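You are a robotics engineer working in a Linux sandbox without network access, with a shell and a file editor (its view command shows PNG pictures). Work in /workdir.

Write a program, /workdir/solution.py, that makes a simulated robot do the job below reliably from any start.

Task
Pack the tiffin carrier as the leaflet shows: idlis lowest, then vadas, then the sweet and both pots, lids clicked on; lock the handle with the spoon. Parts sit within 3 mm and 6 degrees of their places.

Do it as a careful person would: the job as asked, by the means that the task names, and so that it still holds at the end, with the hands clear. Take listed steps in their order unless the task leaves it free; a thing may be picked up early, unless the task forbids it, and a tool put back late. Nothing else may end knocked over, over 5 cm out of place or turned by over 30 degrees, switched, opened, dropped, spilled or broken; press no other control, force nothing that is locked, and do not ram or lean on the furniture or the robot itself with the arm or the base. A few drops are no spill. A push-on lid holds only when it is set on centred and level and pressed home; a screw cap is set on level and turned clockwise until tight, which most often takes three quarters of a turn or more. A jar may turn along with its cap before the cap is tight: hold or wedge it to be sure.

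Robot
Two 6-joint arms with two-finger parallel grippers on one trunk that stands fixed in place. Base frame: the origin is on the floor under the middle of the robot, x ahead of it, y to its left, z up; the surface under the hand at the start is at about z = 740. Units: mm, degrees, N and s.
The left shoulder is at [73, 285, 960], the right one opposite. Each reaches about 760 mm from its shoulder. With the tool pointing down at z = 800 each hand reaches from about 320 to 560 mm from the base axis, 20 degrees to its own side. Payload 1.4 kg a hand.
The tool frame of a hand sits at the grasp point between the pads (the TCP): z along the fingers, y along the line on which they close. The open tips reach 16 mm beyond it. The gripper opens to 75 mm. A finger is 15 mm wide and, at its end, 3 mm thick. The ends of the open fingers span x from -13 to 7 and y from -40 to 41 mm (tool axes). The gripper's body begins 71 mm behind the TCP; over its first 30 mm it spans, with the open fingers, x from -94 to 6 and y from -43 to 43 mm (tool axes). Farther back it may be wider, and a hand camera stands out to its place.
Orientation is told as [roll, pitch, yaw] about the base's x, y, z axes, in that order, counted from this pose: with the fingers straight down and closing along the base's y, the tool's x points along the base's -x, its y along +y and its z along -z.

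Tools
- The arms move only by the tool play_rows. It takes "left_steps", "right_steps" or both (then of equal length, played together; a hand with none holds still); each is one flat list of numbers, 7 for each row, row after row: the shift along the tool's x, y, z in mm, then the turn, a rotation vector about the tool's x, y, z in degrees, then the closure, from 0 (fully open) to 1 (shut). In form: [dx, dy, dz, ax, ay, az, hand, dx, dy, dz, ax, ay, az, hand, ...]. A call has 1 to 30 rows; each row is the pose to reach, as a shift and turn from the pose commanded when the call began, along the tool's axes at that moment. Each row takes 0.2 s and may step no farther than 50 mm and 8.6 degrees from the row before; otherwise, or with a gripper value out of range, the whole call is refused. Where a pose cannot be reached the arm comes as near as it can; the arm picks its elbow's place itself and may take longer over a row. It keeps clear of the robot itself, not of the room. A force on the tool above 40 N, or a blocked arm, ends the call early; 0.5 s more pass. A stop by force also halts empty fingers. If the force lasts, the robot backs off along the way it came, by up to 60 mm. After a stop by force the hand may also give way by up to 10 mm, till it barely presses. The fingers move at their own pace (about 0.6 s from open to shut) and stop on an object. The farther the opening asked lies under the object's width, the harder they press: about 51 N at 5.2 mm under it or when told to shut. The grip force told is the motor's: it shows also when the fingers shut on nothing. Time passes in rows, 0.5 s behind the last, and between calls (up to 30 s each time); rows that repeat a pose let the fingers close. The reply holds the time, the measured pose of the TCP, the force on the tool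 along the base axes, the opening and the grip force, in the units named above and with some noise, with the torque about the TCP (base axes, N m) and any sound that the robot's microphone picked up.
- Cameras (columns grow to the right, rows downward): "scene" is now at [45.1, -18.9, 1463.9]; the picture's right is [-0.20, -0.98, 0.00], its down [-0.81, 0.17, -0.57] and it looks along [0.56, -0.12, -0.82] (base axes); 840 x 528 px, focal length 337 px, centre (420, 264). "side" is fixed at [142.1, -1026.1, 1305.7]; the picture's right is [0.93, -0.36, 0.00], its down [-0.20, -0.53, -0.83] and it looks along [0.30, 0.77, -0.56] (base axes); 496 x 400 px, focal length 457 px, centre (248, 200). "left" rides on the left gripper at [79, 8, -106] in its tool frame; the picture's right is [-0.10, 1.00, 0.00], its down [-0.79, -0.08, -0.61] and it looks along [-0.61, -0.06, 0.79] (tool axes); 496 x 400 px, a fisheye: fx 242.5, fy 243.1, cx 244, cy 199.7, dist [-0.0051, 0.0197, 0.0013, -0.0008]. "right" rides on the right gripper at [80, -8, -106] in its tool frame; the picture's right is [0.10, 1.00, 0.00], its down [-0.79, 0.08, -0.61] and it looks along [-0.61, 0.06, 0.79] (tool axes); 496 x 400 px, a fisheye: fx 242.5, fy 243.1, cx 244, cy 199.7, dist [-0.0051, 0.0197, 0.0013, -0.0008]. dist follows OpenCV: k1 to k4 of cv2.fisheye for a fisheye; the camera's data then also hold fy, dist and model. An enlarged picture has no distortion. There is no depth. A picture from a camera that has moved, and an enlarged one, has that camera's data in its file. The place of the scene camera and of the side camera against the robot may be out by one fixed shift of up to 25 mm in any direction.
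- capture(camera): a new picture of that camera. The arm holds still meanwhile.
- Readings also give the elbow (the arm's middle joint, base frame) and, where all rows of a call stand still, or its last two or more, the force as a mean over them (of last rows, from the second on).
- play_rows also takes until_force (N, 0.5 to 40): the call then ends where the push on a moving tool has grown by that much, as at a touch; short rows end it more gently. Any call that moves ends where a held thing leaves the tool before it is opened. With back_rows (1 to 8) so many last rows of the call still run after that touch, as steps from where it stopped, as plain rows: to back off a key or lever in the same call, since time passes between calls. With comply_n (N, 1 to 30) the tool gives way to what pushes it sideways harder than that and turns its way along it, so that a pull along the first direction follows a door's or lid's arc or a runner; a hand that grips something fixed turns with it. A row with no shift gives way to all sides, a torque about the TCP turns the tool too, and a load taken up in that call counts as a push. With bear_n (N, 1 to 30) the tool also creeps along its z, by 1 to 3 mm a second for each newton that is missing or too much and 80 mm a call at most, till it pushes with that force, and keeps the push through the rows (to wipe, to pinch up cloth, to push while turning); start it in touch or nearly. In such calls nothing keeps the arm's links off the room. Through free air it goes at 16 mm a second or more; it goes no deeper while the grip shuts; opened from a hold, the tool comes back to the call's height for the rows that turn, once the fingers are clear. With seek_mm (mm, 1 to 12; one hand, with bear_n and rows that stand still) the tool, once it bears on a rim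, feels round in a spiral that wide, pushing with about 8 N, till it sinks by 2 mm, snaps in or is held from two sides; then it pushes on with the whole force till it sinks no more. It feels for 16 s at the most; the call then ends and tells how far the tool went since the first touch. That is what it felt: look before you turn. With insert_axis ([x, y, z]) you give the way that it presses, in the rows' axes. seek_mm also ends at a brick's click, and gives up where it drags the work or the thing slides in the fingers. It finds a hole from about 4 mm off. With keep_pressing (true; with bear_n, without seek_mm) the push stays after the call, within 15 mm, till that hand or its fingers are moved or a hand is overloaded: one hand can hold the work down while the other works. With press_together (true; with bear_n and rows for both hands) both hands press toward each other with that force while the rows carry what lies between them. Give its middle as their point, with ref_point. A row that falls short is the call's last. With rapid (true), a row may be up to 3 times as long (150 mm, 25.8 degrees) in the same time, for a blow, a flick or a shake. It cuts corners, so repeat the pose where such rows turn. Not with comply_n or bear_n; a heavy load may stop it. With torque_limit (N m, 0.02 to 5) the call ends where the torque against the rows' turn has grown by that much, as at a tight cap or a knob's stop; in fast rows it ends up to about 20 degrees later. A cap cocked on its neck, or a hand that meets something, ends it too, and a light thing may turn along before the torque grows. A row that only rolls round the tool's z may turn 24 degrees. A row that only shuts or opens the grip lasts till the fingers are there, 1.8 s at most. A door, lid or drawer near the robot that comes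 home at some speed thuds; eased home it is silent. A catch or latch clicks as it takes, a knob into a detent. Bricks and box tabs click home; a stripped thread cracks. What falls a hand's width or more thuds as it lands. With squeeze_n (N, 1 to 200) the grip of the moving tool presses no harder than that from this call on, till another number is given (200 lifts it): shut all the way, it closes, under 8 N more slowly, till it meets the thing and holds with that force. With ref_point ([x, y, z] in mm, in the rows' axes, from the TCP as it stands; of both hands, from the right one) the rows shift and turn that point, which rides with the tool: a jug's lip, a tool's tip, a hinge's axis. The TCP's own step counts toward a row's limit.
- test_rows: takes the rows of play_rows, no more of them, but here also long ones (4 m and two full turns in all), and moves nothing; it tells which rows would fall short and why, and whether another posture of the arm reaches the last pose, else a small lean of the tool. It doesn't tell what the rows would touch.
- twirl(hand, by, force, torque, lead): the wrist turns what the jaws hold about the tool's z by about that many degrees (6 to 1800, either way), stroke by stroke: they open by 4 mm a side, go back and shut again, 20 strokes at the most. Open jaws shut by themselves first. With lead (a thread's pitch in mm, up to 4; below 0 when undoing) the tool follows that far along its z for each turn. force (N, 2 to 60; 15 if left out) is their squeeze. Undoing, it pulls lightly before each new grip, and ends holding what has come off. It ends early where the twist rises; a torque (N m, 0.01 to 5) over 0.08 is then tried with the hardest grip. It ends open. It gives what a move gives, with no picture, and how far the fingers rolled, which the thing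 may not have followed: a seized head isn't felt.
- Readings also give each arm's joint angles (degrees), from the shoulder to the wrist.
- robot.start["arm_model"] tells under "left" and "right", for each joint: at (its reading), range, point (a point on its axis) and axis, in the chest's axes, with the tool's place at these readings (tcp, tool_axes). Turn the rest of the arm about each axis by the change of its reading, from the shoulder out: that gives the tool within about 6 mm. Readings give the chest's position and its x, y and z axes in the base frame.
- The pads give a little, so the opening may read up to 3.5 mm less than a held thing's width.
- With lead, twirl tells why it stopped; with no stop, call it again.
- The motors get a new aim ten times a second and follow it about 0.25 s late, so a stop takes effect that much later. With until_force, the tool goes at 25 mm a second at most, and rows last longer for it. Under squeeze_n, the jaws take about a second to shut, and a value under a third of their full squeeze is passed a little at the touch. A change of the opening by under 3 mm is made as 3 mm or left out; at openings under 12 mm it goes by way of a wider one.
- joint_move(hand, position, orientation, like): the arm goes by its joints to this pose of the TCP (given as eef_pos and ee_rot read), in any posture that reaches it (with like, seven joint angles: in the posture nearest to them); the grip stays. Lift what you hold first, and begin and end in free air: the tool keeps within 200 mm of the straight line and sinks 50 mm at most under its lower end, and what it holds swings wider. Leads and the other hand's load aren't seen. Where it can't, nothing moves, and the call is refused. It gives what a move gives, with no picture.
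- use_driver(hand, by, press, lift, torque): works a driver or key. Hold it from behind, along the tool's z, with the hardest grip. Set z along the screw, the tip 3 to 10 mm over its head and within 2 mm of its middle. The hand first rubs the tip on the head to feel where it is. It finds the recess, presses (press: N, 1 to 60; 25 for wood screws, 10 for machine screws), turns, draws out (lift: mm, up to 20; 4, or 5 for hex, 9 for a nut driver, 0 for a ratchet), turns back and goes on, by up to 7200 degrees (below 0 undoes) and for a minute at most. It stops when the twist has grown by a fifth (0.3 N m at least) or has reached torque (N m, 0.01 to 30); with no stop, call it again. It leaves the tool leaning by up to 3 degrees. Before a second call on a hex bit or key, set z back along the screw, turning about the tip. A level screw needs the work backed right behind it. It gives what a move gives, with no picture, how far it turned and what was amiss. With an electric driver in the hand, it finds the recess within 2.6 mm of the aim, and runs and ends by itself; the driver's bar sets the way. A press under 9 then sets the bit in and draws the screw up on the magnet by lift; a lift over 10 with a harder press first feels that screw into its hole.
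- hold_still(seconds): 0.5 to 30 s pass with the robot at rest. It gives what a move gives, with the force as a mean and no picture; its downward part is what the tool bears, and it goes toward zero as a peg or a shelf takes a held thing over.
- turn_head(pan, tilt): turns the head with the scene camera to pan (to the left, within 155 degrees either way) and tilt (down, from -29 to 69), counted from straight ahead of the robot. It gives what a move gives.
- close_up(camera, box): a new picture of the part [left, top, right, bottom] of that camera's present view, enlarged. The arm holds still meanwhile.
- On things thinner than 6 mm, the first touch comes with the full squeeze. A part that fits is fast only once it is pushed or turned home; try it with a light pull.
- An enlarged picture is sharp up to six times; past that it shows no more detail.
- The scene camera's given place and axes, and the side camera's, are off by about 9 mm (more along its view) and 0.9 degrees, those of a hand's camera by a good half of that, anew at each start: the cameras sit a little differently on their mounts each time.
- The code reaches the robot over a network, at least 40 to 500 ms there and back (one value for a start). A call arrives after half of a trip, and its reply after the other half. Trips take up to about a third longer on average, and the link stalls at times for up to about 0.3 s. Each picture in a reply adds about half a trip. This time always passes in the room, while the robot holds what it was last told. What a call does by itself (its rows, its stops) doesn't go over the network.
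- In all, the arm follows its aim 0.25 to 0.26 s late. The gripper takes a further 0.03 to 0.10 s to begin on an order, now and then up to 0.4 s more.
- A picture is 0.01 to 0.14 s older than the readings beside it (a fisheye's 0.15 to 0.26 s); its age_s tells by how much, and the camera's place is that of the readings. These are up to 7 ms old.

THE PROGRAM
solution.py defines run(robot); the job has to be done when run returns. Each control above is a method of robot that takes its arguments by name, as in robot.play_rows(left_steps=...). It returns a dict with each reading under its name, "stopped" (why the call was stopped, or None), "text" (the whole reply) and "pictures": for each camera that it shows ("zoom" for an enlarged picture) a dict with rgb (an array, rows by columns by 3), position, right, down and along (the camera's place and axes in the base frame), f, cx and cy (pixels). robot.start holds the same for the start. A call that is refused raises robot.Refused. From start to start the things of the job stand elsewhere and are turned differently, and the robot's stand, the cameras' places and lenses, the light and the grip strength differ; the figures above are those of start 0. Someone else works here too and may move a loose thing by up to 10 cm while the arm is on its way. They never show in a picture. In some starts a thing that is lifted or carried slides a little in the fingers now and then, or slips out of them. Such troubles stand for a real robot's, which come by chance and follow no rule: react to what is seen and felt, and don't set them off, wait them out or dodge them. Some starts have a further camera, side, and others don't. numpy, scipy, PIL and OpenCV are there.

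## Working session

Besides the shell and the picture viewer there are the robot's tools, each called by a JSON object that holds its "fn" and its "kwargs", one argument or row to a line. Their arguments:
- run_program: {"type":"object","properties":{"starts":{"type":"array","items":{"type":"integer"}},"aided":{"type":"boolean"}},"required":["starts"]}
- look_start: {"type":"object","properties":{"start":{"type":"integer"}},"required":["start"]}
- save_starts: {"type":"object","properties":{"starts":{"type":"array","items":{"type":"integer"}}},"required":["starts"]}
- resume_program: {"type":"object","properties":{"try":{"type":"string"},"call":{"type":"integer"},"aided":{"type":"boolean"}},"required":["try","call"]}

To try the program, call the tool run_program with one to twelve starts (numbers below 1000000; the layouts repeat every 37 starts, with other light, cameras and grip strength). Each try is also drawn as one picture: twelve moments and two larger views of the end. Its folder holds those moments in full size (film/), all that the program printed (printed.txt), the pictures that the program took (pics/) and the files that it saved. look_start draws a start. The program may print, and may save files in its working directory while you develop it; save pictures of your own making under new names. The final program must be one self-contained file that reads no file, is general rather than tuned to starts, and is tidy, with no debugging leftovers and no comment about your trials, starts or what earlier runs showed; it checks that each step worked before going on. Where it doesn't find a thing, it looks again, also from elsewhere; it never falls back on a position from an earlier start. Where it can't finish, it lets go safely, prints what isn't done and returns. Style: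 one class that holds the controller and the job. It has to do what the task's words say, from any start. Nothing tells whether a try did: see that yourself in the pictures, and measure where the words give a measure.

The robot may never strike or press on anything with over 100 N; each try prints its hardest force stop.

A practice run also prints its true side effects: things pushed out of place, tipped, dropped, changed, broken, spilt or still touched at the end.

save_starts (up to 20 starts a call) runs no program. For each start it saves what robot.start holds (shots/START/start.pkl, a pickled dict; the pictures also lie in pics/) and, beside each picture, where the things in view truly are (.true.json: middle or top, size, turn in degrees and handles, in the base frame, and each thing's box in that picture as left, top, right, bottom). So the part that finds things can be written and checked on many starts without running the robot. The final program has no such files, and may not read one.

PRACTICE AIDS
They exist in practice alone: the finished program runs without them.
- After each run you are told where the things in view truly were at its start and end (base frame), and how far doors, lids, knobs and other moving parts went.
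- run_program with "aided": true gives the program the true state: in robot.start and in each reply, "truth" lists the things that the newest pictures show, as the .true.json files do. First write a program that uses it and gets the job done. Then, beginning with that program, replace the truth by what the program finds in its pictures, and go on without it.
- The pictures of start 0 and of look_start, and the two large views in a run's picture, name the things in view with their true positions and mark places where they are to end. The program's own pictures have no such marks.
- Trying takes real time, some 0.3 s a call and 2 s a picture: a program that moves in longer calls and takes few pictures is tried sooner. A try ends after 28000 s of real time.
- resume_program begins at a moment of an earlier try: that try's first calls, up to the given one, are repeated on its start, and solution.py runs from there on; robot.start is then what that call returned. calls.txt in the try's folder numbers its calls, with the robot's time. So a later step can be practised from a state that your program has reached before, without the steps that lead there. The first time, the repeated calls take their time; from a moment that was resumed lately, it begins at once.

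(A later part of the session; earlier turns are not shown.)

```bash
cd /workdir; for s in 93 92 74 77; do echo == $s; grep -E "TROUBLE|RECOVER|STOPPED|UNEXP|TEXT|^END" runs/036_start$s/log.txt | cut -c1-170 | head -30; done
```

```text
== 93
   #750 TEXT heard: snap
   #793 TEXT heard: snap
   #929 STOPPED play_rows: stopped in row 1 (right hand): the held thing left the tool; the commanded pose is now the measured one
   #929 TEXT stopped in row 1 (right hand): the held thing left the tool; the commanded pose is now the measured one
   TROUBLE the handle slipped out of the fingers @ travel/travel/play/send/send/check_hold
  #930 RECOVER 1
   TROUBLE lost the handle @ debug_run/attempt/recover/recover/find_fallen/find_again
  #950 RECOVER 2
   TROUBLE lost the handle @ debug_run/attempt/recover/recover/find_fallen/find_again
  #967 RECOVER 3
   TROUBLE lost the handle @ debug_run/attempt/recover/recover/find_fallen/find_again
  #985 RECOVER 4
   TROUBLE lost the handle @ debug_run/attempt/recover/recover/find_fallen/find_again
== 92
   #362 STOPPED play_rows: stopped in row 4 (right hand): the force on the tool changed by as much as was asked; the commanded pose now lies on the row's line, as far alo
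   #778 TEXT heard: snap
   #822 TEXT heard: snap
END call 1036 t 2344 real 3642
== 74
   TROUBLE the tin is not where it was @ attempt/put_in/tidy_tin/put_right/push/watch
  #274 RECOVER 1
   #808 TEXT heard: snap
   #868 TEXT heard: snap
END call 1074 t 2407 real 3692
== 77
   #822 TEXT heard: snap
   #909 TEXT heard: snap
END call 1110 t 2573 real 3995
```

View /workdir/runs/036_start93/film.png

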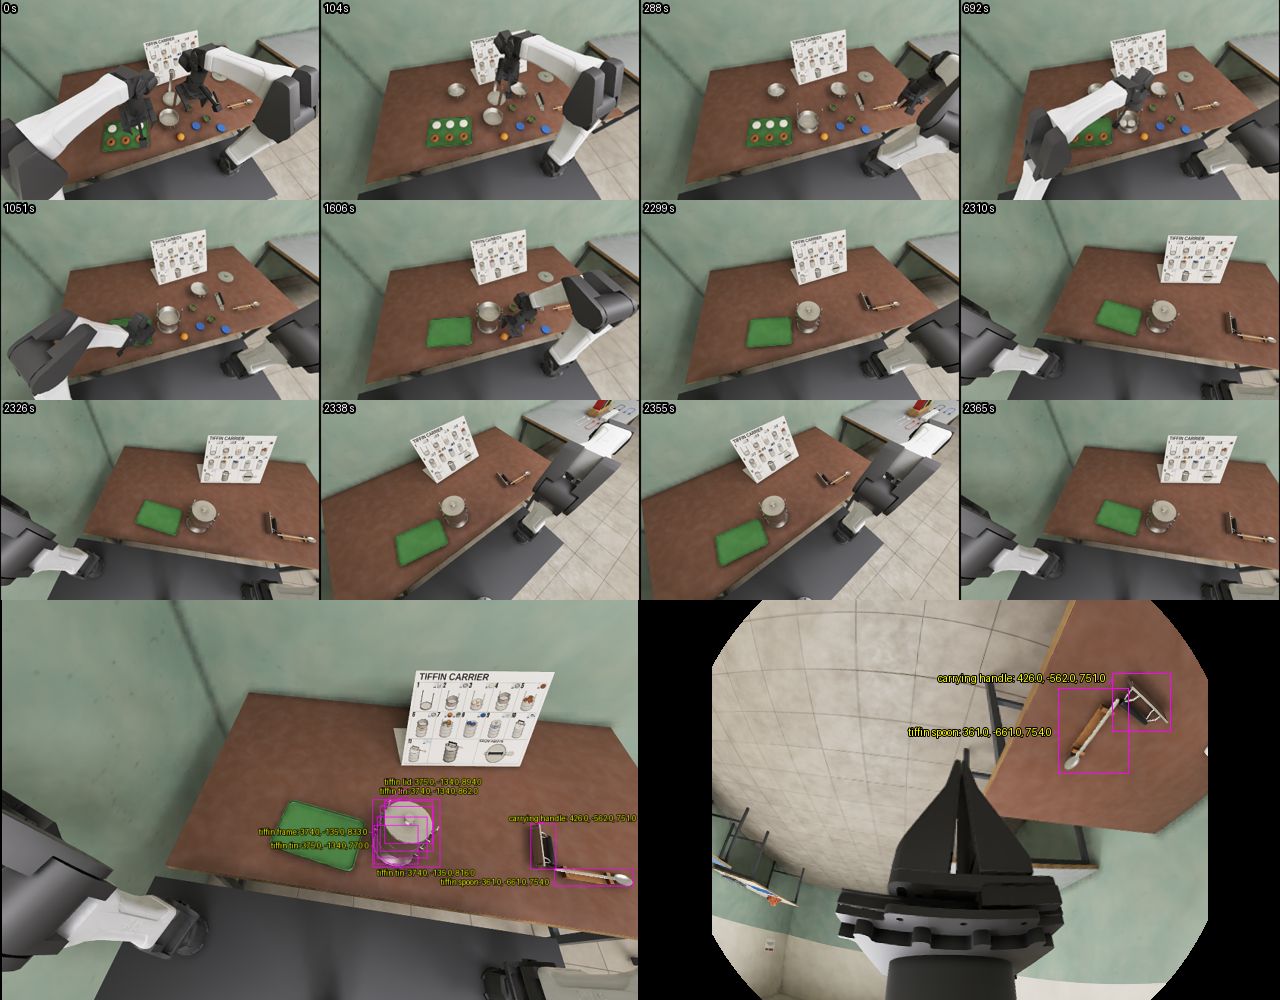

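```bash
cd /workdir; ls runs/036_start93/pics | tail -50 | tr '\n' ' '; sed -n '/STEP 17/,/TAKE lid/p' runs/036_start93/log.txt | grep -E "lid0|pull" | cut -c1-170; sed -n '/STEP 18/,/RECOVER 1/p' runs/036_start93/log.txt | cut -c1-170
```

```text
934_zoom.json 934_zoom.png 935_zoom.json 935_zoom.png 936_zoom.json 936_zoom.png 937_zoom.json 937_zoom.png 938_zoom.json 938_zoom.png 939_zoom.json 939_zoom.png 943_zoom.json 943_zoom.png 950_zoom.json 950_zoom.png 954_zoom.json 954_zoom.png 956_zoom.json 956_zoom.png 960_zoom.json 960_zoom.png 963_zoom.json 963_zoom.png 964_zoom.json 964_zoom.png 968_zoom.json 968_zoom.png 969_zoom.json 969_zoom.png 971_zoom.json 971_zoom.png 972_zoom.json 972_zoom.png 975_zoom.json 975_zoom.png 976_zoom.json 976_zoom.png 979_zoom.json 979_zoom.png 980_zoom.json 980_zoom.png 986_zoom.json 986_zoom.png 989_zoom.json 989_zoom.png 991_zoom.json 991_zoom.png 995_zoom.json 995_zoom.png    #813 NOTE pull lid right 80 15.00 136.00 0.00
      ~817 r lid0 ok1 sc 0.71 sh 1.00 su 6 ch [-0.3 -0.9 2.3 -0.3 -0.3 -0.1] pr [1.9 2.1 2.4]
   #821 NOTE pull touch [4.15 -4.43 0.81] [2.3, -1.3, 0.9]
   #822 NOTE pulled [-68.47 22.57 -8.28] [1.8, -0.1, 0.3]
      ~824 r lid0 REJ2 sc 0.14 sh 0.59 su 6 ch [-14.7 14.5 -3.0 0.2 0.3 -1.0] pr [8.2 8.5 2.0]
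      ~827 s lid0 ok1 sc 0.96 sh 1.00 su 0 ch [-0.2 0.2 -0.0 -0.0 -0.0 -0.0] pr [8.0 8.0 0.7]
   #834 NOTE pull lid right 80 15.00 136.00 0.00
      ~838 r lid0 ok1 sc 0.90 sh 1.00 su 2 ch [2.3 0.8 1.7 -0.1 -0.2 0.1] pr [1.8 2.1 2.4]
   #840 NOTE pull touch [4.07 -1.81 -0.44] [-3.6, 3.8, 3.3]
   #841 NOTE pulled [-68.26 24.08 -7.86] [2.0, 0.1, 0.4]
      ~843 r lid0 REJ2 sc 0.15 sh 0.58 su 6 ch [-13.4 12.8 -3.2 0.3 0.3 -0.4] pr [8.2 8.5 2.0]
      ~847 s lid0 ok1 sc 0.96 sh 1.00 su 0 ch [-0.0 0.0 -0.0 -0.0 -0.0 0.2] pr [8.0 8.0 0.6]
   #854 NOTE pull lid right 80 15.00 136.00 0.00
      ~858 r lid0 ok1 sc 0.89 sh 1.00 su 1 ch [1.9 0.6 1.6 -0.1 -0.2 0.2] pr [1.7 2.0 2.3]
   #860 NOTE pull touch [3.87 -2.91 0.28] [-0.2, 0.5, -0.3]
   #861 NOTE pulled [-68.50 25.11 -8.41] [1.0, -1.5, -0.1]
      ~863 r lid0 REJ2 sc 0.09 sh 0.91 su 3 ch [16.1 -0.5 1.3 -0.1 -0.1 -0.2] pr [8.2 8.5 2.0]
      ~866 s lid0 ok1 sc 0.96 sh 1.00 su 0 ch [0.3 -0.3 0.0 -0.0 -0.0 -0.0] pr [8.0 8.0 0.6]
   #873 NOTE pull lid right 80 0.00 140.00 0.64
      ~877 r lid0 ok1 sc 0.94 sh 0.90 su 0 ch [0.2 -0.2 0.3 -0.0 -0.1 -0.0] pr [1.7 2.0 2.3]
   #881 NOTE pull touch [3.78 -3.65 -0.44] [-1.3, 1.7, 0.4]
   #882 NOTE pulled [-56.00 38.83 -0.44] [2.6, -1.4, 0.0]
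      ~884 r lid0 ok2 sc 0.95 sh 0.90 su 9 ch [25.3 -17.1 0.5 -0.0 -0.1 1.4] pr [8.2 8.4 2.0]
  #884 TAKE lid0 right tilt 44 side 0 room 20/14 at [604 -670 740]
STEP 18 the handle call 919 t 2264 real 3306 cpu 268
  #919 TAKE handle0 right tilt 20 side 0 room 39/29 at [444 -523 740]
      #920 gap right 40 {} -> 40.2 F 0.0
      #921 travel right to [-30 441 -133 18 20 -0] miss 3.2
      ~922 r handle0 ok1 sc 0.86 sh 0.76 su 1 ch [-0.1 -0.8 -0.7 0.0 -0.0 -0.1] pr [1.6 1.6 1.3]
      #923 reach right 16.0>2.0 in 1 off [-0.4 1.8 -0.9] lead [-1.7 -0.7 1.5 -0.1 0.1 -0.2] F [-0.3 0.4 0.2]
      ~924 r handle0 ok1 sc 0.72 sh 0.85 su 0 ch [0.1 0.1 -0.2 0.1 -0.0 -0.0] pr [0.8 0.6 0.9]
      #925 reach right 12.8>0.7 in 1 off [0.4 -0.6 0.3] lead [-1.5 -1.0 1.7 -0.1 0.0 -0.1] F [0.4 -0.8 -0.3]
      #926 gap right 0 {'squeeze_n': 40.0} -> 14.0 F 34.4
      ~928 r handle0 REJ2 sc 0.41 sh 0.35 su 10 ch [-0.1 -4.3 -9.2 0.3 -10.1 -1.6] pr [1.5 1.1 1.1]
  #928 taken True in hand off [0.7 -0.4 0.4 -0.4 -0.1 0.1]
   #929 STOPPED play_rows: stopped in row 1 (right hand): the held thing left the tool; the commanded pose is now the measured one
   #929 TEXT stopped in row 1 (right hand): the held thing left the tool; the commanded pose is now the measured one
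   TROUBLE the handle slipped out of the fingers @ travel/travel/play/send/send/check_hold
the handle: the handle slipped out of the fingers
  #930 RECOVER 1
```

```bash
cd /workdir; for d in runs/0[1-3]*_start*; do [ -f $d/log.txt ] || continue; n=$(grep -c " TAKE " $d/log.txt); [ $n -gt 3 ] || continue; echo "$d takes $n $(grep -E 'left the tool|slipped out' $d/log.txt | grep -E 'STOPPED|TROUBLE' | sed -E 's/.*(#[0-9]+) STOPPED.*(row [0-9]+).*/\1 \2/; s/.*TROUBLE the ([a-z]+) slipped.*@ *(.*)/\1 \2/' | cut -c1-50| tr '\n' '|') $(grep -E 'taken (True|False)' $d/log.txt | awk '/False/{printf "F "}')"; done
```

```text
runs/017_start0 takes 8 #240 row 2|#362 row 2| 
runs/017_start10 takes 5 #238 row 2| 
runs/017_start13 takes 8 #239 row 2|#301 row 2| F F 
runs/017_start5 takes 6  F F 
runs/023_start0 takes 25 #218 row 2|#296 row 2|#518 row 2| F F F F F F F F F F F F F F 
runs/023_start10 takes 15 #415 row 6|laddoo take/lift_clear/glide/play/send/check_hold|#455 row 18|#534 row 2| 
runs/023_start11 takes 21 #256 row 2|#364 row 2| F 
runs/023_start7 takes 10 #264 row 2| F 
runs/026_start0 takes 10 #145 row 2|#323 row 2|#353 row 2|#415 row 2| F 
runs/026_start10 takes 15 #567 row 7|cap lift_clear/glide/play/send/send/check_hold| F 
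runs/026_start11 takes 9  
runs/026_start7 takes 18 #200 row 2| F 
runs/027_start1 takes 7  F F 
runs/027_start12 takes 7 #106 row 2|#195 row 2|#302 row 2| 
runs/027_start18 takes 5 #88 row 1|#182 row 2| 
runs/027_start9 takes 5  
runs/028_start1 takes 25 #197 row 2|#267 row 1|#425 row 2|#585 row 2| 
runs/028_start2 takes 7 #66 row 2|#107 row 5|#302 row 13| 
runs/028_start6 takes 9 #201 row 2|#212 row 3|#214 row 1|idli reach/glide/play/send/send/check_hold| 
runs/032_start14 takes 26 #865 row 12|lid travel/travel/play/send/send/check_hold|#995 row 7|spoon travel/travel/play/send/send/check_hold| F 
runs/032_start2 takes 23 #143 row 5|idli lift_clear/glide/play/send/send/check_hold| F 
runs/032_start41 takes 21  
runs/032_start8 takes 8  F 
runs/033_start49 takes 25 #698 row 7|pot travel/travel/play/send/send/check_hold| F 
runs/033_start52 takes 23  F 
runs/033_start55 takes 20 #235 row 8|idli feel/glide/play/send/send/check_hold|#339 row 14|idli feel/glide/play/send/send/check_hold| F 
runs/033_start56 takes 25  F F F F F F F 
runs/036_start74 takes 20  
runs/036_start77 takes 25  
runs/036_start92 takes 22  
runs/036_start93 takes 19 #929 row 1|handle travel/travel/play/send/send/check_hold| 
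```

```bash
cd /workdir; cat src/e_survey.py; sed -n 1,160p src/d_match.py
```

```text
# ---------------------------------------------------------------- finding things in the head camera's picture

TABLE_COLOUR = np.array([128.0, 84.0, 64.0])
PALETTE = (("table", (128, 84, 64)), ("table", (84, 58, 44)), ("steel", (205, 208, 195)), ("steel", (140, 142, 126)),
           ("steel", (165, 150, 130)), ("black", (36, 35, 32)), ("black", (58, 58, 54)), ("blue", (52, 106, 190)),
           ("green", (62, 128, 58)), ("chutney", (78, 104, 46)), ("orange", (236, 160, 52)), ("orange", (205, 132, 36)),
           ("fried", (160, 92, 40)), ("fried", (178, 120, 66)))
ALIKE = {"green": ("green", "chutney"), "chutney": ("green", "chutney")}


def hues(rgb):
    """Colours as hue first and brightness second."""
    return np.log(np.asarray(rgb, np.float32) + 6) @ np.float32([[1, 0, 0], [-1, -1, 0.4], [0, 1, 0]])


class PlanView:
    """A picture of the table, sorted into colours and redrawn from straight above."""
    CELL, LOW, HIGH = 3.0, np.array([150.0, -900.0]), np.array([1050.0, 560.0])

    def __init__(self, lens, camera):
        self.lens, self.camera = lens, camera
        self.cells = np.stack(np.meshgrid(*map(np.arange, self.LOW, self.HIGH, [self.CELL] * 2), indexing="ij"), -1)
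        middle = (np.abs(self.cells - [520, -150]) < [180, 420]).all(-1)
        table = np.median(self.redrawn(lens["image"], 0)[middle], axis=0)
        colours = hues(lens["image"] * (TABLE_COLOUR / np.maximum(table, 1)))
        self.nearest = np.linalg.norm(colours[:, :, None] - hues([rgb for _, rgb in PALETTE]), axis=3).argmin(2)
        labels, _ = ndimage.label(ndimage.binary_opening(self.layer("table", 0) > 0.5, iterations=2))
        top = np.argwhere(labels == np.bincount(labels[middle], minlength=2)[1:].argmax() + 1)[:, ::-1]
        self.top = np.zeros(middle.shape, np.uint8)
        if len(top):
            cv2.fillConvexPoly(self.top, cv2.convexHull(top.astype(np.int32)), 1)

    def redrawn(self, image, height):
        points = np.c_[self.cells.reshape(-1, 2), np.full(self.cells[..., 0].size, TABLE + height)]
        pixels = project(self.lens, moved(inverse(self.camera), points)).reshape(self.cells.shape)
        return cv2.remap(image, (pixels - 0.5).astype(np.float32), None, cv2.INTER_LINEAR)

    def layer(self, colour, height):
        wanted = np.array([name in ALIKE.get(colour, (colour,)) for name, _ in PALETTE], np.float32)
        return self.redrawn(wanted[self.nearest], height)

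    def space(self, things, edge=True):
        """A function that tells how far points lie from these things and from the table's edge."""
        free = self.top.copy() if edge else np.ones_like(self.top)
        for thing in things:
            corners = (moved(thing.pose, thing.shape.footprint)[:, :2] - self.LOW)[:, ::-1] / self.CELL
            cv2.fillConvexPoly(free, corners.round().astype(np.int32), 0)
        distance = cv2.distanceTransform(free, cv2.DIST_L2, 5) * self.CELL
        return lambda points: ndimage.map_coordinates(
            distance, ((np.atleast_2d(points)[:, :2] - self.LOW) / self.CELL).T, order=1)

    def stencil(self, mark, yaw):
        """Weights that count a colour inside a mark's patches and against it round them."""
        half = int(max(np.hypot(*patch[:, :2].T).max() for patch in mark.patches) / self.CELL) + 7
        inside, ignored = np.zeros((2,) + (2 * half + 1,) * 2, np.uint8)
        for canvas, patches in ((inside, mark.patches), (ignored, mark.ignored)):
            for patch in patches:
                corners = (patch @ turn(2, yaw).T)[:, 1::-1] / self.CELL + half
                cv2.fillConvexPoly(canvas, (corners * 16).round().astype(np.int32), 1, shift=4)
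        away = cv2.distanceTransform(1 - inside, cv2.DIST_L2, 3) * self.CELL
        ring = (away > 5) & (away < 16) & (ignored == 0)
        return (inside / inside.sum() - ring / ring.sum()).astype(np.float32)

    def candidates(self, mark, count):
        """The places where a mark fits best, as (score, pose on the table)."""
        layer = self.layer(mark.colour, mark.height)
        best, best_yaw = np.zeros_like(layer), np.zeros_like(layer)
        for yaw in mark.yaws:
            scores = cv2.filter2D(layer, -1, self.stencil(mark, yaw), borderType=cv2.BORDER_CONSTANT)
            best, best_yaw = np.maximum(best, scores), np.where(scores > best, yaw, best_yaw)
        best *= cv2.distanceTransform(np.pad(self.top, 1), cv2.DIST_L2, 3)[1:-1, 1:-1] * self.CELL > mark.inland
        peaks = np.argwhere((best == ndimage.maximum_filter(best, 13)) & (best > 0.25))
        found = []
        for cell in sorted(map(tuple, peaks), key=lambda cell: -best[cell]):
            if len(found) < count and all(np.linalg.norm(self.cells[cell] - T[:2, 3]) > 35 for _, T in found):
                found.append((best[cell], pose(np.r_[self.cells[cell], TABLE], yaw=best_yaw[cell])))
        return found


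def best_turn(lens, shape, T):
    """The turn about its own axis with which a shape at T (camera's axes) fits best, and the gain by it."""
    yaws = np.arange(0, shape.period, 3.0)
    scores = [glance(lens, shape, T @ pose(yaw=yaw)) for yaw in yaws]
    return wrap(yaws[np.argmax(scores)], shape.period), max(scores) - scores[0]


def recognise(lens, camera, shape, T):
    """Tries a shape at about this pose in an enlarged picture; returns how well it fits, and its pose."""
    for turned in (0.1, 4.0) if shape.spun else (4.0,):
        fit = match(lens, shape, inverse(camera) @ T, np.diag(np.square([6, 6, 7, 0.6, 0.6, turned])), ())
        if fit is None:
            return 0.0, T
        T = T @ from_vector(fit.change)
        if turned < 1:
            T = T @ pose(yaw=best_turn(lens, shape, inverse(camera) @ T)[0])
    return fit.score - 0.01 * (fit.change[2] / 7) ** 2, T


# ---------------------------------------------------------------- matching outlines to pictures

def smoothed(picture):
    return dict(picture, image=cv2.GaussianBlur(picture["rgb"].astype(np.float32), (0, 0), 0.8))


def outline_points(shape, eye, count):
    """Points on a shape's outline as seen from eye: places, tangents, outward ways, tones, weights."""
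    edges = shape.edges
    facing = (unit(eye - edges[:, :3]) * edges[:, 9:12]).sum(1)
    rows = [edges[(facing > 0.1) | ~edges[:, 9:12].any(1)]]
    for corners, tone, weight in shape.bodies:
        rays = corners - eye
        sight = unit(rays.mean(0))
        across = unit(np.cross(sight, (0.3, 0.5, 0.1)))
        flat = np.c_[rays @ across, rays @ np.cross(sight, across)] / np.maximum(rays @ sight, 1)[:, None]
        ring = corners[cv2.convexHull((flat * 1000).astype(np.float32), returnPoints=False)[:, 0]]
        ends = np.roll(ring, -1, axis=0)
        outward = unit(np.cross(ends - ring, ring - eye))
        outward *= np.sign(((ring - corners.mean(0)) * outward).sum(1))[:, None]
        rows.append(np.c_[ring, ends, outward, np.tile(np.r_[0, 0, 0, tone, weight], (len(ring), 1))])
    rows = np.vstack(rows)
    if not len(rows):
        rows = edges
    ways = rows[:, 3:6] - rows[:, :3]
    lengths = np.linalg.norm(np.cross(ways, unit(rows[:, :3] - eye)), axis=1) * rows[:, 15] + 1e-6
    total = np.cumsum(lengths)
    at = (np.arange(count) + 0.5) / count * total[-1]
    i = np.searchsorted(total, at)
    share = 1 - (total[i] - at) / lengths[i]
    return np.c_[rows[i, :3] + share[:, None] * ways[i], unit(ways[i]), rows[i, 6:9], rows[i, 12:]]


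def hides(solids, points):
    """Which of the solids (an array of half-space sets) stands before which point, all in a camera's axes."""
    solids = np.reshape(solids, (-1, PLANES, 4)).astype(np.float32)
    slope = (solids[..., :3].reshape(-1, 3) @ points.T.astype(np.float32)).reshape(-1, PLANES, len(points)) + 1e-6
    cut = -solids[..., 3:] / slope
    enters, leaves = np.where(slope < 0, cut, 0).max(1), np.where(slope > 0, cut, 1).min(1)
    return np.minimum(leaves, 1 - 3 / np.linalg.norm(points, axis=1)) > enters


def outline_in_view(lens, shape, T, solids, count):
    """The visible outline of a shape at pose T in the camera's axes; solids are in these axes too."""
    rows = outline_points(shape, inverse(T)[:3, 3], count)
    points = moved(T, rows[:, :3])
    pixels = project(lens, points)
    height, width = lens["rgb"].shape[:2]
    seen = (pixels > 3).all(1) & (pixels < (width - 3, height - 3)).all(1) & (points[:, 2] > 15)
    if lens.get("model") == "fisheye":
        seen &= np.hypot(pixels[:, 0] - lens["cx"], pixels[:, 1] - lens["cy"]) < 1.08 * lens["f"]
    seen &= ~hides(solids, points).any(0)
    rows, points, pixels = rows[seen], points[seen], pixels[seen]
    slopes = np.stack([project(lens, points + 0.01 * axis) - pixels for axis in T[:3, :3].T], 2) * 100
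    tangents = unit(np.einsum("nij,nj->ni", slopes, rows[:, 3:6]))
    normals = tangents[:, ::-1] * [1, -1]
    normals *= np.where(np.einsum("ni,nij,nj->n", normals, slopes, rows[:, 6:9]) < 0, -1, 1)[:, None]
    motion = np.concatenate([slopes, np.cross(rows[:, None, :3], slopes) * DEG], 2)
    return SimpleNamespace(points=rows[:, :3], pixels=pixels, normals=normals, tangents=tangents,
                           tones=rows[:, 9:12], off_tone=shape.off_tone, motion=motion, share=len(rows) / count,
                           jacobian=np.einsum("ni,nij->nj", normals, motion),
                           scale=lens["f"] / np.linalg.norm(points, axis=1).mean() if len(rows) else 1.0)


def contrasts(fall, line, pick=slice(None)):
    """How much the colour falls off (fall is (n, m, 3)) as expected and in any way, each with its worth."""
    tones = line.tones[pick]
    return ((np.einsum("nmc,nc->nm", fall, tones), 1.0),
            (0.5 * np.linalg.norm(fall, axis=2), np.where(tones.any(1), line.off_tone, 1.0)[:, None]))


def edge_candidates(image, line, reach, keep=4):
    """For each outline point the best edges along its normal: their offsets and strengths."""
    offsets = np.arange(-reach - 2, reach + 3.0)
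    rays = line.pixels[:, None] + offsets[None, :, None] * line.normals[:, None]
    profile = sum(sample(image, rays + k * line.tangents[:, None]) for k in (-1.5, 0, 1.5)) / 3
    strength, fine = 0, 0
    for g, worth in contrasts(-np.gradient(profile, axis=1), line):
        before, here, after = g[:, 1:-3], g[:, 2:-2], g[:, 3:-1]
        peak = worth * ((here >= before) & (here > after) & (here > 0.8)) * here ** 2 / (here ** 2 + 12.0)
        shift = 0.5 * (after - before) / np.maximum(2 * here - before - after, 1e-6)
        strength, fine = np.maximum(peak, strength), np.where(peak > strength, offsets[2:-2] + shift, fine)
    best = np.argsort(-strength * (1.5 - np.abs(fine) / (reach + 1)), axis=1)[:, :keep]
    return np.take_along_axis(fine, best, 1), np.take_along_axis(strength, best, 1)


def likely_shifts(image, line, spread, keep):
    """Shifts of the whole outline in the picture, within three sigmas, where it fits best."""
    reach = 3 * np.sqrt(np.linalg.eigvalsh(spread)[-1])
    step = max(1.5, reach / 16)
    steps = np.arange(-np.ceil(reach / step), np.ceil(reach / step) + 1) * step
    shifts = np.stack(np.meshgrid(steps, steps), 2).reshape(-1, 2)
    smooth = cv2.GaussianBlur(image, (0, 0), 0.4 * step)
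    pick = slice(None, None, max(1, len(line.pixels) // 90))
    at, across = line.pixels[pick, None] + shifts, 0.6 * step * line.normals[pick, None]
    fall = sample(smooth, at - across) - sample(smooth, at + across)
    score = np.max([worth * g / (np.abs(g) + 12) for g, worth in contrasts(fall, line, pick)], axis=0).mean(0)
    score -= 0.006 * np.einsum("ni,ij,nj->n", shifts, np.linalg.inv(spread), shifts)
    grid = score.reshape(len(steps), -1)
    peaks = np.flatnonzero(grid == ndimage.maximum_filter(grid, 3))
    peaks = peaks[np.argsort(-score[peaks])][:keep]
    return shifts[peaks], step


def refine(lens, shape, T, prior, solids, change, width, count):
    """Fits a small change of the pose T to the edges, from a first guess that is good to width pixels.

    A seventh unknown lets the whole outline grow a little, as glare and shade make it do.
    """
    stiffness = np.linalg.inv(np.pad(prior, (0, 1)) + np.diag([0] * 6 + [shape.growth ** 2]))
    change = np.r_[change, 0]
    for stage in range(3):
        line = outline_in_view(lens, shape, T @ from_vector(change), solids, count)
        if len(line.pixels) < 12:
            return None
        finest = max(0.7, 0.22 * line.scale)
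        width = max(width, finest)
        offsets, strengths = edge_candidates(lens["image"], line, int(2.5 * width + 3))
        noise = (0.4 + 0.16 * line.scale) ** 2 * max(1, len(offsets) / 16)
        start, J = change * ([1] * 6 + [0]), np.c_[line.jacobian, np.full(len(offsets), line.scale)]
        for sigma in np.geomspace(width, finest if stage == 2 else max(finest, width / 2.5), 7):
            misses = offsets - (J @ (change - start))[:, None]
            odds = strengths * np.exp(-0.5 * (misses / sigma) ** 2)
            shares = odds / (odds.sum(1, keepdims=True) + 0.15)
            H = (J.T * shares.sum(1)) @ J / noise
            change = change + np.linalg.solve(H + stiffness, J.T @ (shares * misses).sum(1) / noise - stiffness @ change)
        width = sigma
    support = (strengths * np.exp(-0.5 * (misses / (1.5 * finest)) ** 2)).max(1)
    return SimpleNamespace(change=change[:6], score=support.mean(), line=line, support=support,
                           information=H[:6, :6] - np.outer(H[6, :6], H[6, :6]) / (H[6, 6] + stiffness[6, 6]),
                           surprise=change @ stiffness @ change)


def glance(lens, shape, T):
    """How well a shape fits just as it is posed."""
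    line = outline_in_view(lens, shape, T, (), 220)
    if len(line.pixels) < 12:
        return 0.0
    offsets, strengths = edge_candidates(lens["image"], line, int(3 * line.scale) + 2)
    return (strengths * np.exp(-0.5 * (offsets / (0.5 + line.scale)) ** 2)).max(1).mean()


def match(lens, shape, T, prior, solids, count=220):
    """The best fit of a shape near the pose T (camera's axes), given that pose's covariance."""
    if len(solids):
        outline = moved(T, outline_points(shape, inverse(T)[:3, 3], 60)[:, :3])
        solids = solids[hides(solids - [0, 0, 0, 6], outline).any(1)]
    line = outline_in_view(lens, shape, T, solids, count)
    if len(line.pixels) < 12:
        return None
    motion = line.motion.mean(0)
    spread = motion @ prior @ motion.T + 0.5 * np.eye(2)
    gain = prior @ motion.T @ np.linalg.inv(spread)
    rest = np.einsum("ni,ij,nj->n", line.jacobian, prior - gain @ motion @ prior, line.jacobian)
    shifts, step = likely_shifts(lens["image"], line, spread, 3)
    width = min(np.sqrt(rest.mean() + 0.5 * step ** 2), 14)
    fits = [refine(lens, shape, T, prior, solids, gain @ shift, width, count) for shift in shifts]
    return max(filter(None, fits), key=lambda fit: fit.score - 0.006 * fit.surprise, default=None)
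```

```bash
cd /workdir; grep -n -B14 -A3 "TROUBLE" runs/036_start74/log.txt | cut -c1-170; grep -h -A6 "NOTE pull lid\|NOTE pull frame" runs/02*/log.txt runs/03[0-3]*/log.txt | grep -E "pull" | cut -c1-140 | head -20; sed -n 1,124p src/f_world.py
```

```text
338-      ~264 l tin1 ok1 sc 0.74 sh 0.94 su 1 ch [1.3 -0.1 -0.0 0.0 -0.1 -0.1] pr [2.4 2.2 1.6]
339-      ~264 l idli0 ok2 sc 0.49 sh 1.00 su 0 ch [0.6 -0.4 -0.0 0.0 0.0 0.1] pr [2.2 2.0 0.4]
340-      ~264 l idli2 ok1 sc 0.71 sh 0.74 su 1 ch [0.1 -0.2 0.1 -0.0 0.0 -0.1] pr [1.0 1.0 0.4]
341-   #264 NOTE off [-11.62 32.75] [-1.54 0.58] [0.00 -0.00]
342-   #264 NOTE push [-27.32 4.14 0.00] 3.14 0.00 [47.00 -17.00] 0.00
343-      #265 gap left 13 {} -> 12.5 F 0.1
344-      #267 travel left to [-54 573 -131 45 47 -17] miss 44.7
345-      ~268 l tin1 ok1 sc 0.86 sh 0.55 su 1 ch [0.3 0.8 -0.2 0.1 -0.0 0.1] pr [2.0 1.8 1.6]
346-      ~268 l idli0 ok1 sc 0.73 sh 0.65 su 7 ch [-0.4 -0.1 -0.2 0.0 0.0 -0.1] pr [0.4 0.3 0.4]
347-      #270 reach left 3.4>1.0 in 1 off [-0.9 -0.3 0.2] lead [-0.7 -0.4 -0.0 -0.0 -0.1 -0.0] F [1.2 0.3 -0.4]
348-      ~271 l tin1 ok2 sc 0.62 sh 0.85 su 2 ch [-0.8 0.1 0.7 0.1 0.0 0.0] pr [1.0 1.1 1.2]
349-      ~271 l idli0 ok1 sc 0.69 sh 0.98 su 6 ch [-0.1 0.2 -0.4 0.0 0.1 0.1] pr [0.3 0.2 0.3]
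350-      #273 reach left 3.7>1.1 in 1 off [-0.1 -0.7 1.5] lead [-0.8 -0.8 0.9 -0.1 -0.1 0.0] F [-0.2 0.0 0.7]
351-      ~274 l tin1 REJ2 sc 0.44 sh 0.66 su 3 ch [-0.5 2.0 0.0 0.1 -0.1 1.9] pr [0.7 0.7 0.9]
352:   TROUBLE the tin is not where it was @ attempt/put_in/tidy_tin/put_right/push/watch
353-the second idli: the tin is not where it was
354-  #274 RECOVER 1
355-      #277 travel left to [70 255 50 0 16 0] miss 1.9
   #59 NOTE pull lid right 80 -15.00 140.00 0.64
   #65 NOTE pull touch [6.02 -1.98 0.68] [-1.4, 0.9, 1.2]
   #66 NOTE pulled [-54.40 35.02 1.62] [3.7, -1.0, 0.0]
   #57 NOTE pull lid right 80 0.00 140.00 0.64
   #63 NOTE pull touch [4.25 -2.18 -0.81] [-1.0, 0.9, -0.1]
   #64 NOTE pulled [-61.62 29.38 -0.08] [1.7, -0.6, 1.3]
   #952 NOTE pull lid right 80 0.00 140.00 -0.64
   #960 NOTE pull touch [3.90 -0.92 -2.67] [-1.0, 0.2, 2.4]
   #961 NOTE pulled [-66.45 18.91 -2.55] [1.4, 0.1, 0.9]
   #887 NOTE pull lid right 80 0.00 140.00 0.64
   #893 NOTE pull touch [4.71 -3.23 0.26] [0.9, -0.5, -0.1]
   #894 NOTE pulled [-62.49 36.68 -8.83] [1.7, -0.6, 0.0]
   #918 NOTE pull lid right 80 0.00 136.00 0.69
   #924 NOTE pull touch [5.50 -2.84 -0.24] [0.7, 0.1, 0.8]
   #925 NOTE pulled [-66.22 30.93 -8.61] [2.0, -0.5, -0.4]
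   #935 NOTE pull lid right 80 0.00 136.00 0.69
   #942 NOTE pull touch [3.19 -3.18 -1.09] [-3.1, 1.8, 3.0]
   #943 NOTE pulled [-67.04 32.10 -8.94] [2.6, -1.0, 0.8]
   #953 NOTE pull lid right 80 0.00 140.00 0.64
   #960 NOTE pull touch [3.47 -2.48 -0.29] [-0.5, 0.0, 0.9]


# ---------------------------------------------------------------- what is known, and how well

class Body:
    """Something with a pose that is known against its parent (None: the robot's base)."""
    size = 6

    def __init__(self, local, parent=None, kind=None):
        self.local, self.parent, self.kind, self.shape = local, parent, kind, SHAPES.get(kind)
        self.slots = None

    @property
    def pose(self):
        return self.local if self.parent is None else self.parent.pose @ self.local

    @property
    def position(self):
        return self.pose[:3, 3]

    def motions(self):
        return twists(self.pose)

    def correct(self, change):
        self.local = trued(self.local @ from_vector(change))


class Arm(Body):
    """A tool whose joints are off their readings by a lasting and a passing error each."""
    size = 12
    OFFSET = np.array([1.0, 2.2, 2.4, 2.7, 1.5, 2.0])
    PLAY = np.array([0.15, 0.15, 0.12, 0.2, 0.2, 0.15])
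    PLAY_RANGE, PLAY_STROKE = 150.0, 30.0

    def __init__(self, shoulder):
        super().__init__(np.eye(4), shoulder)
        self.errors, self.read, self.gap = np.zeros(12), np.zeros(6), FULL_GAP

    @property
    def offsets(self):
        return self.errors[:6] + self.errors[6:]

    def motions(self):
        _, points, axes = arm_chain(self.read + self.offsets)
        return twists(self.parent.pose) @ np.tile(np.c_[np.cross(points, axes) * DEG, axes].T, 2)

    def correct(self, change=0.0):
        self.errors += change
        self.local = arm_chain(self.read + self.offsets)[0]


class Estimate:
    """One Kalman filter over the arms' errors, the cameras' mounts and the poses of all things."""

    def __init__(self):
        self.bodies, self.covariance = [], np.zeros((0, 0))

    def add(self, body, sigmas):
        body.slots = slice(len(self.covariance), len(self.covariance) + body.size)
        self.covariance = np.pad(self.covariance, (0, body.size))
        self.bodies.append(body)
        self.loosen(body, sigmas)
        return body

    def loosen(self, body, sigmas):
        self.covariance[body.slots, body.slots] += np.diag(np.square(sigmas, dtype=float))

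    def jacobian(self, body, against):
        """How the state moves a body against another one, in the first body's axes."""
        J = np.zeros((6, len(self.covariance)))
        for link, sign in ((body, 1), (against, -1)):
            while link is not None:
                J[:, link.slots] += sign * link.motions()
                link = link.parent
        return twists(inverse(body.pose)) @ J

    def spread(self, body, against):
        J = self.jacobian(body, against)
        return J @ self.covariance @ J.T + 1e-6 * np.eye(6)

    def update(self, body, against, change, information):
        """Takes in that the body's pose against the other is best changed so, by this much evidence."""
        link, spread = self.covariance @ self.jacobian(body, against).T, self.spread(body, against)
        step = link @ np.linalg.solve(spread, change)
        self.covariance -= link @ np.linalg.solve(np.eye(6) + information @ spread, information) @ link.T
        self.covariance = (self.covariance + self.covariance.T) / 2
        for each in self.bodies:
            each.correct(step[each.slots])

    def constrain(self, body, against, local, sigmas):
        """Takes in that the body has about this pose against the other."""
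        information, spread = np.diag(1 / np.square(sigmas, dtype=float)), self.spread(body, against)
        miss = to_vector(inverse(body.pose) @ (local if against is None else against.pose @ local))
        self.update(body, against, np.linalg.solve(np.eye(6) + spread @ information, spread @ information @ miss),
                    information)

    def transform(self, slots, rows):
        self.covariance[slots] = rows @ self.covariance
        self.covariance[:, slots] = self.covariance @ rows.T

    def put(self, body, local, sigmas, parent=None):
        """Forgets what was known of the body and starts anew from this pose."""
        self.covariance[body.slots] = self.covariance[:, body.slots] = 0
        body.local, body.parent = local, parent
        self.loosen(body, sigmas)

    def rename(self, body, symmetry):
        """Counts a symmetric body's pose from other axes."""
        self.transform(body.slots, twists(inverse(symmetry)) @ np.eye(len(self.covariance))[body.slots])
        body.local = body.local @ symmetry

    def attach(self, body, parent):
        """From now on the body moves with this parent."""
        self.transform(body.slots, self.jacobian(body, parent))
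        body.local, body.parent = body.pose if parent is None else inverse(parent.pose) @ body.pose, parent

    def move_arm(self, arm, read):
        """New joint readings: the farther the joints went, the more their passing errors change."""
        keep = np.exp(-np.abs(read - arm.read).sum() / arm.PLAY_RANGE - np.abs(read - arm.read) / arm.PLAY_STROKE)
        keep = np.r_[np.ones(6), keep]
        self.transform(arm.slots, np.eye(len(self.covariance))[arm.slots] * keep[:, None])
        self.loosen(arm, np.r_[np.zeros(6), arm.PLAY] * np.sqrt(1 - keep ** 2))
        arm.read, arm.errors = read, arm.errors * keep
        arm.correct()
```

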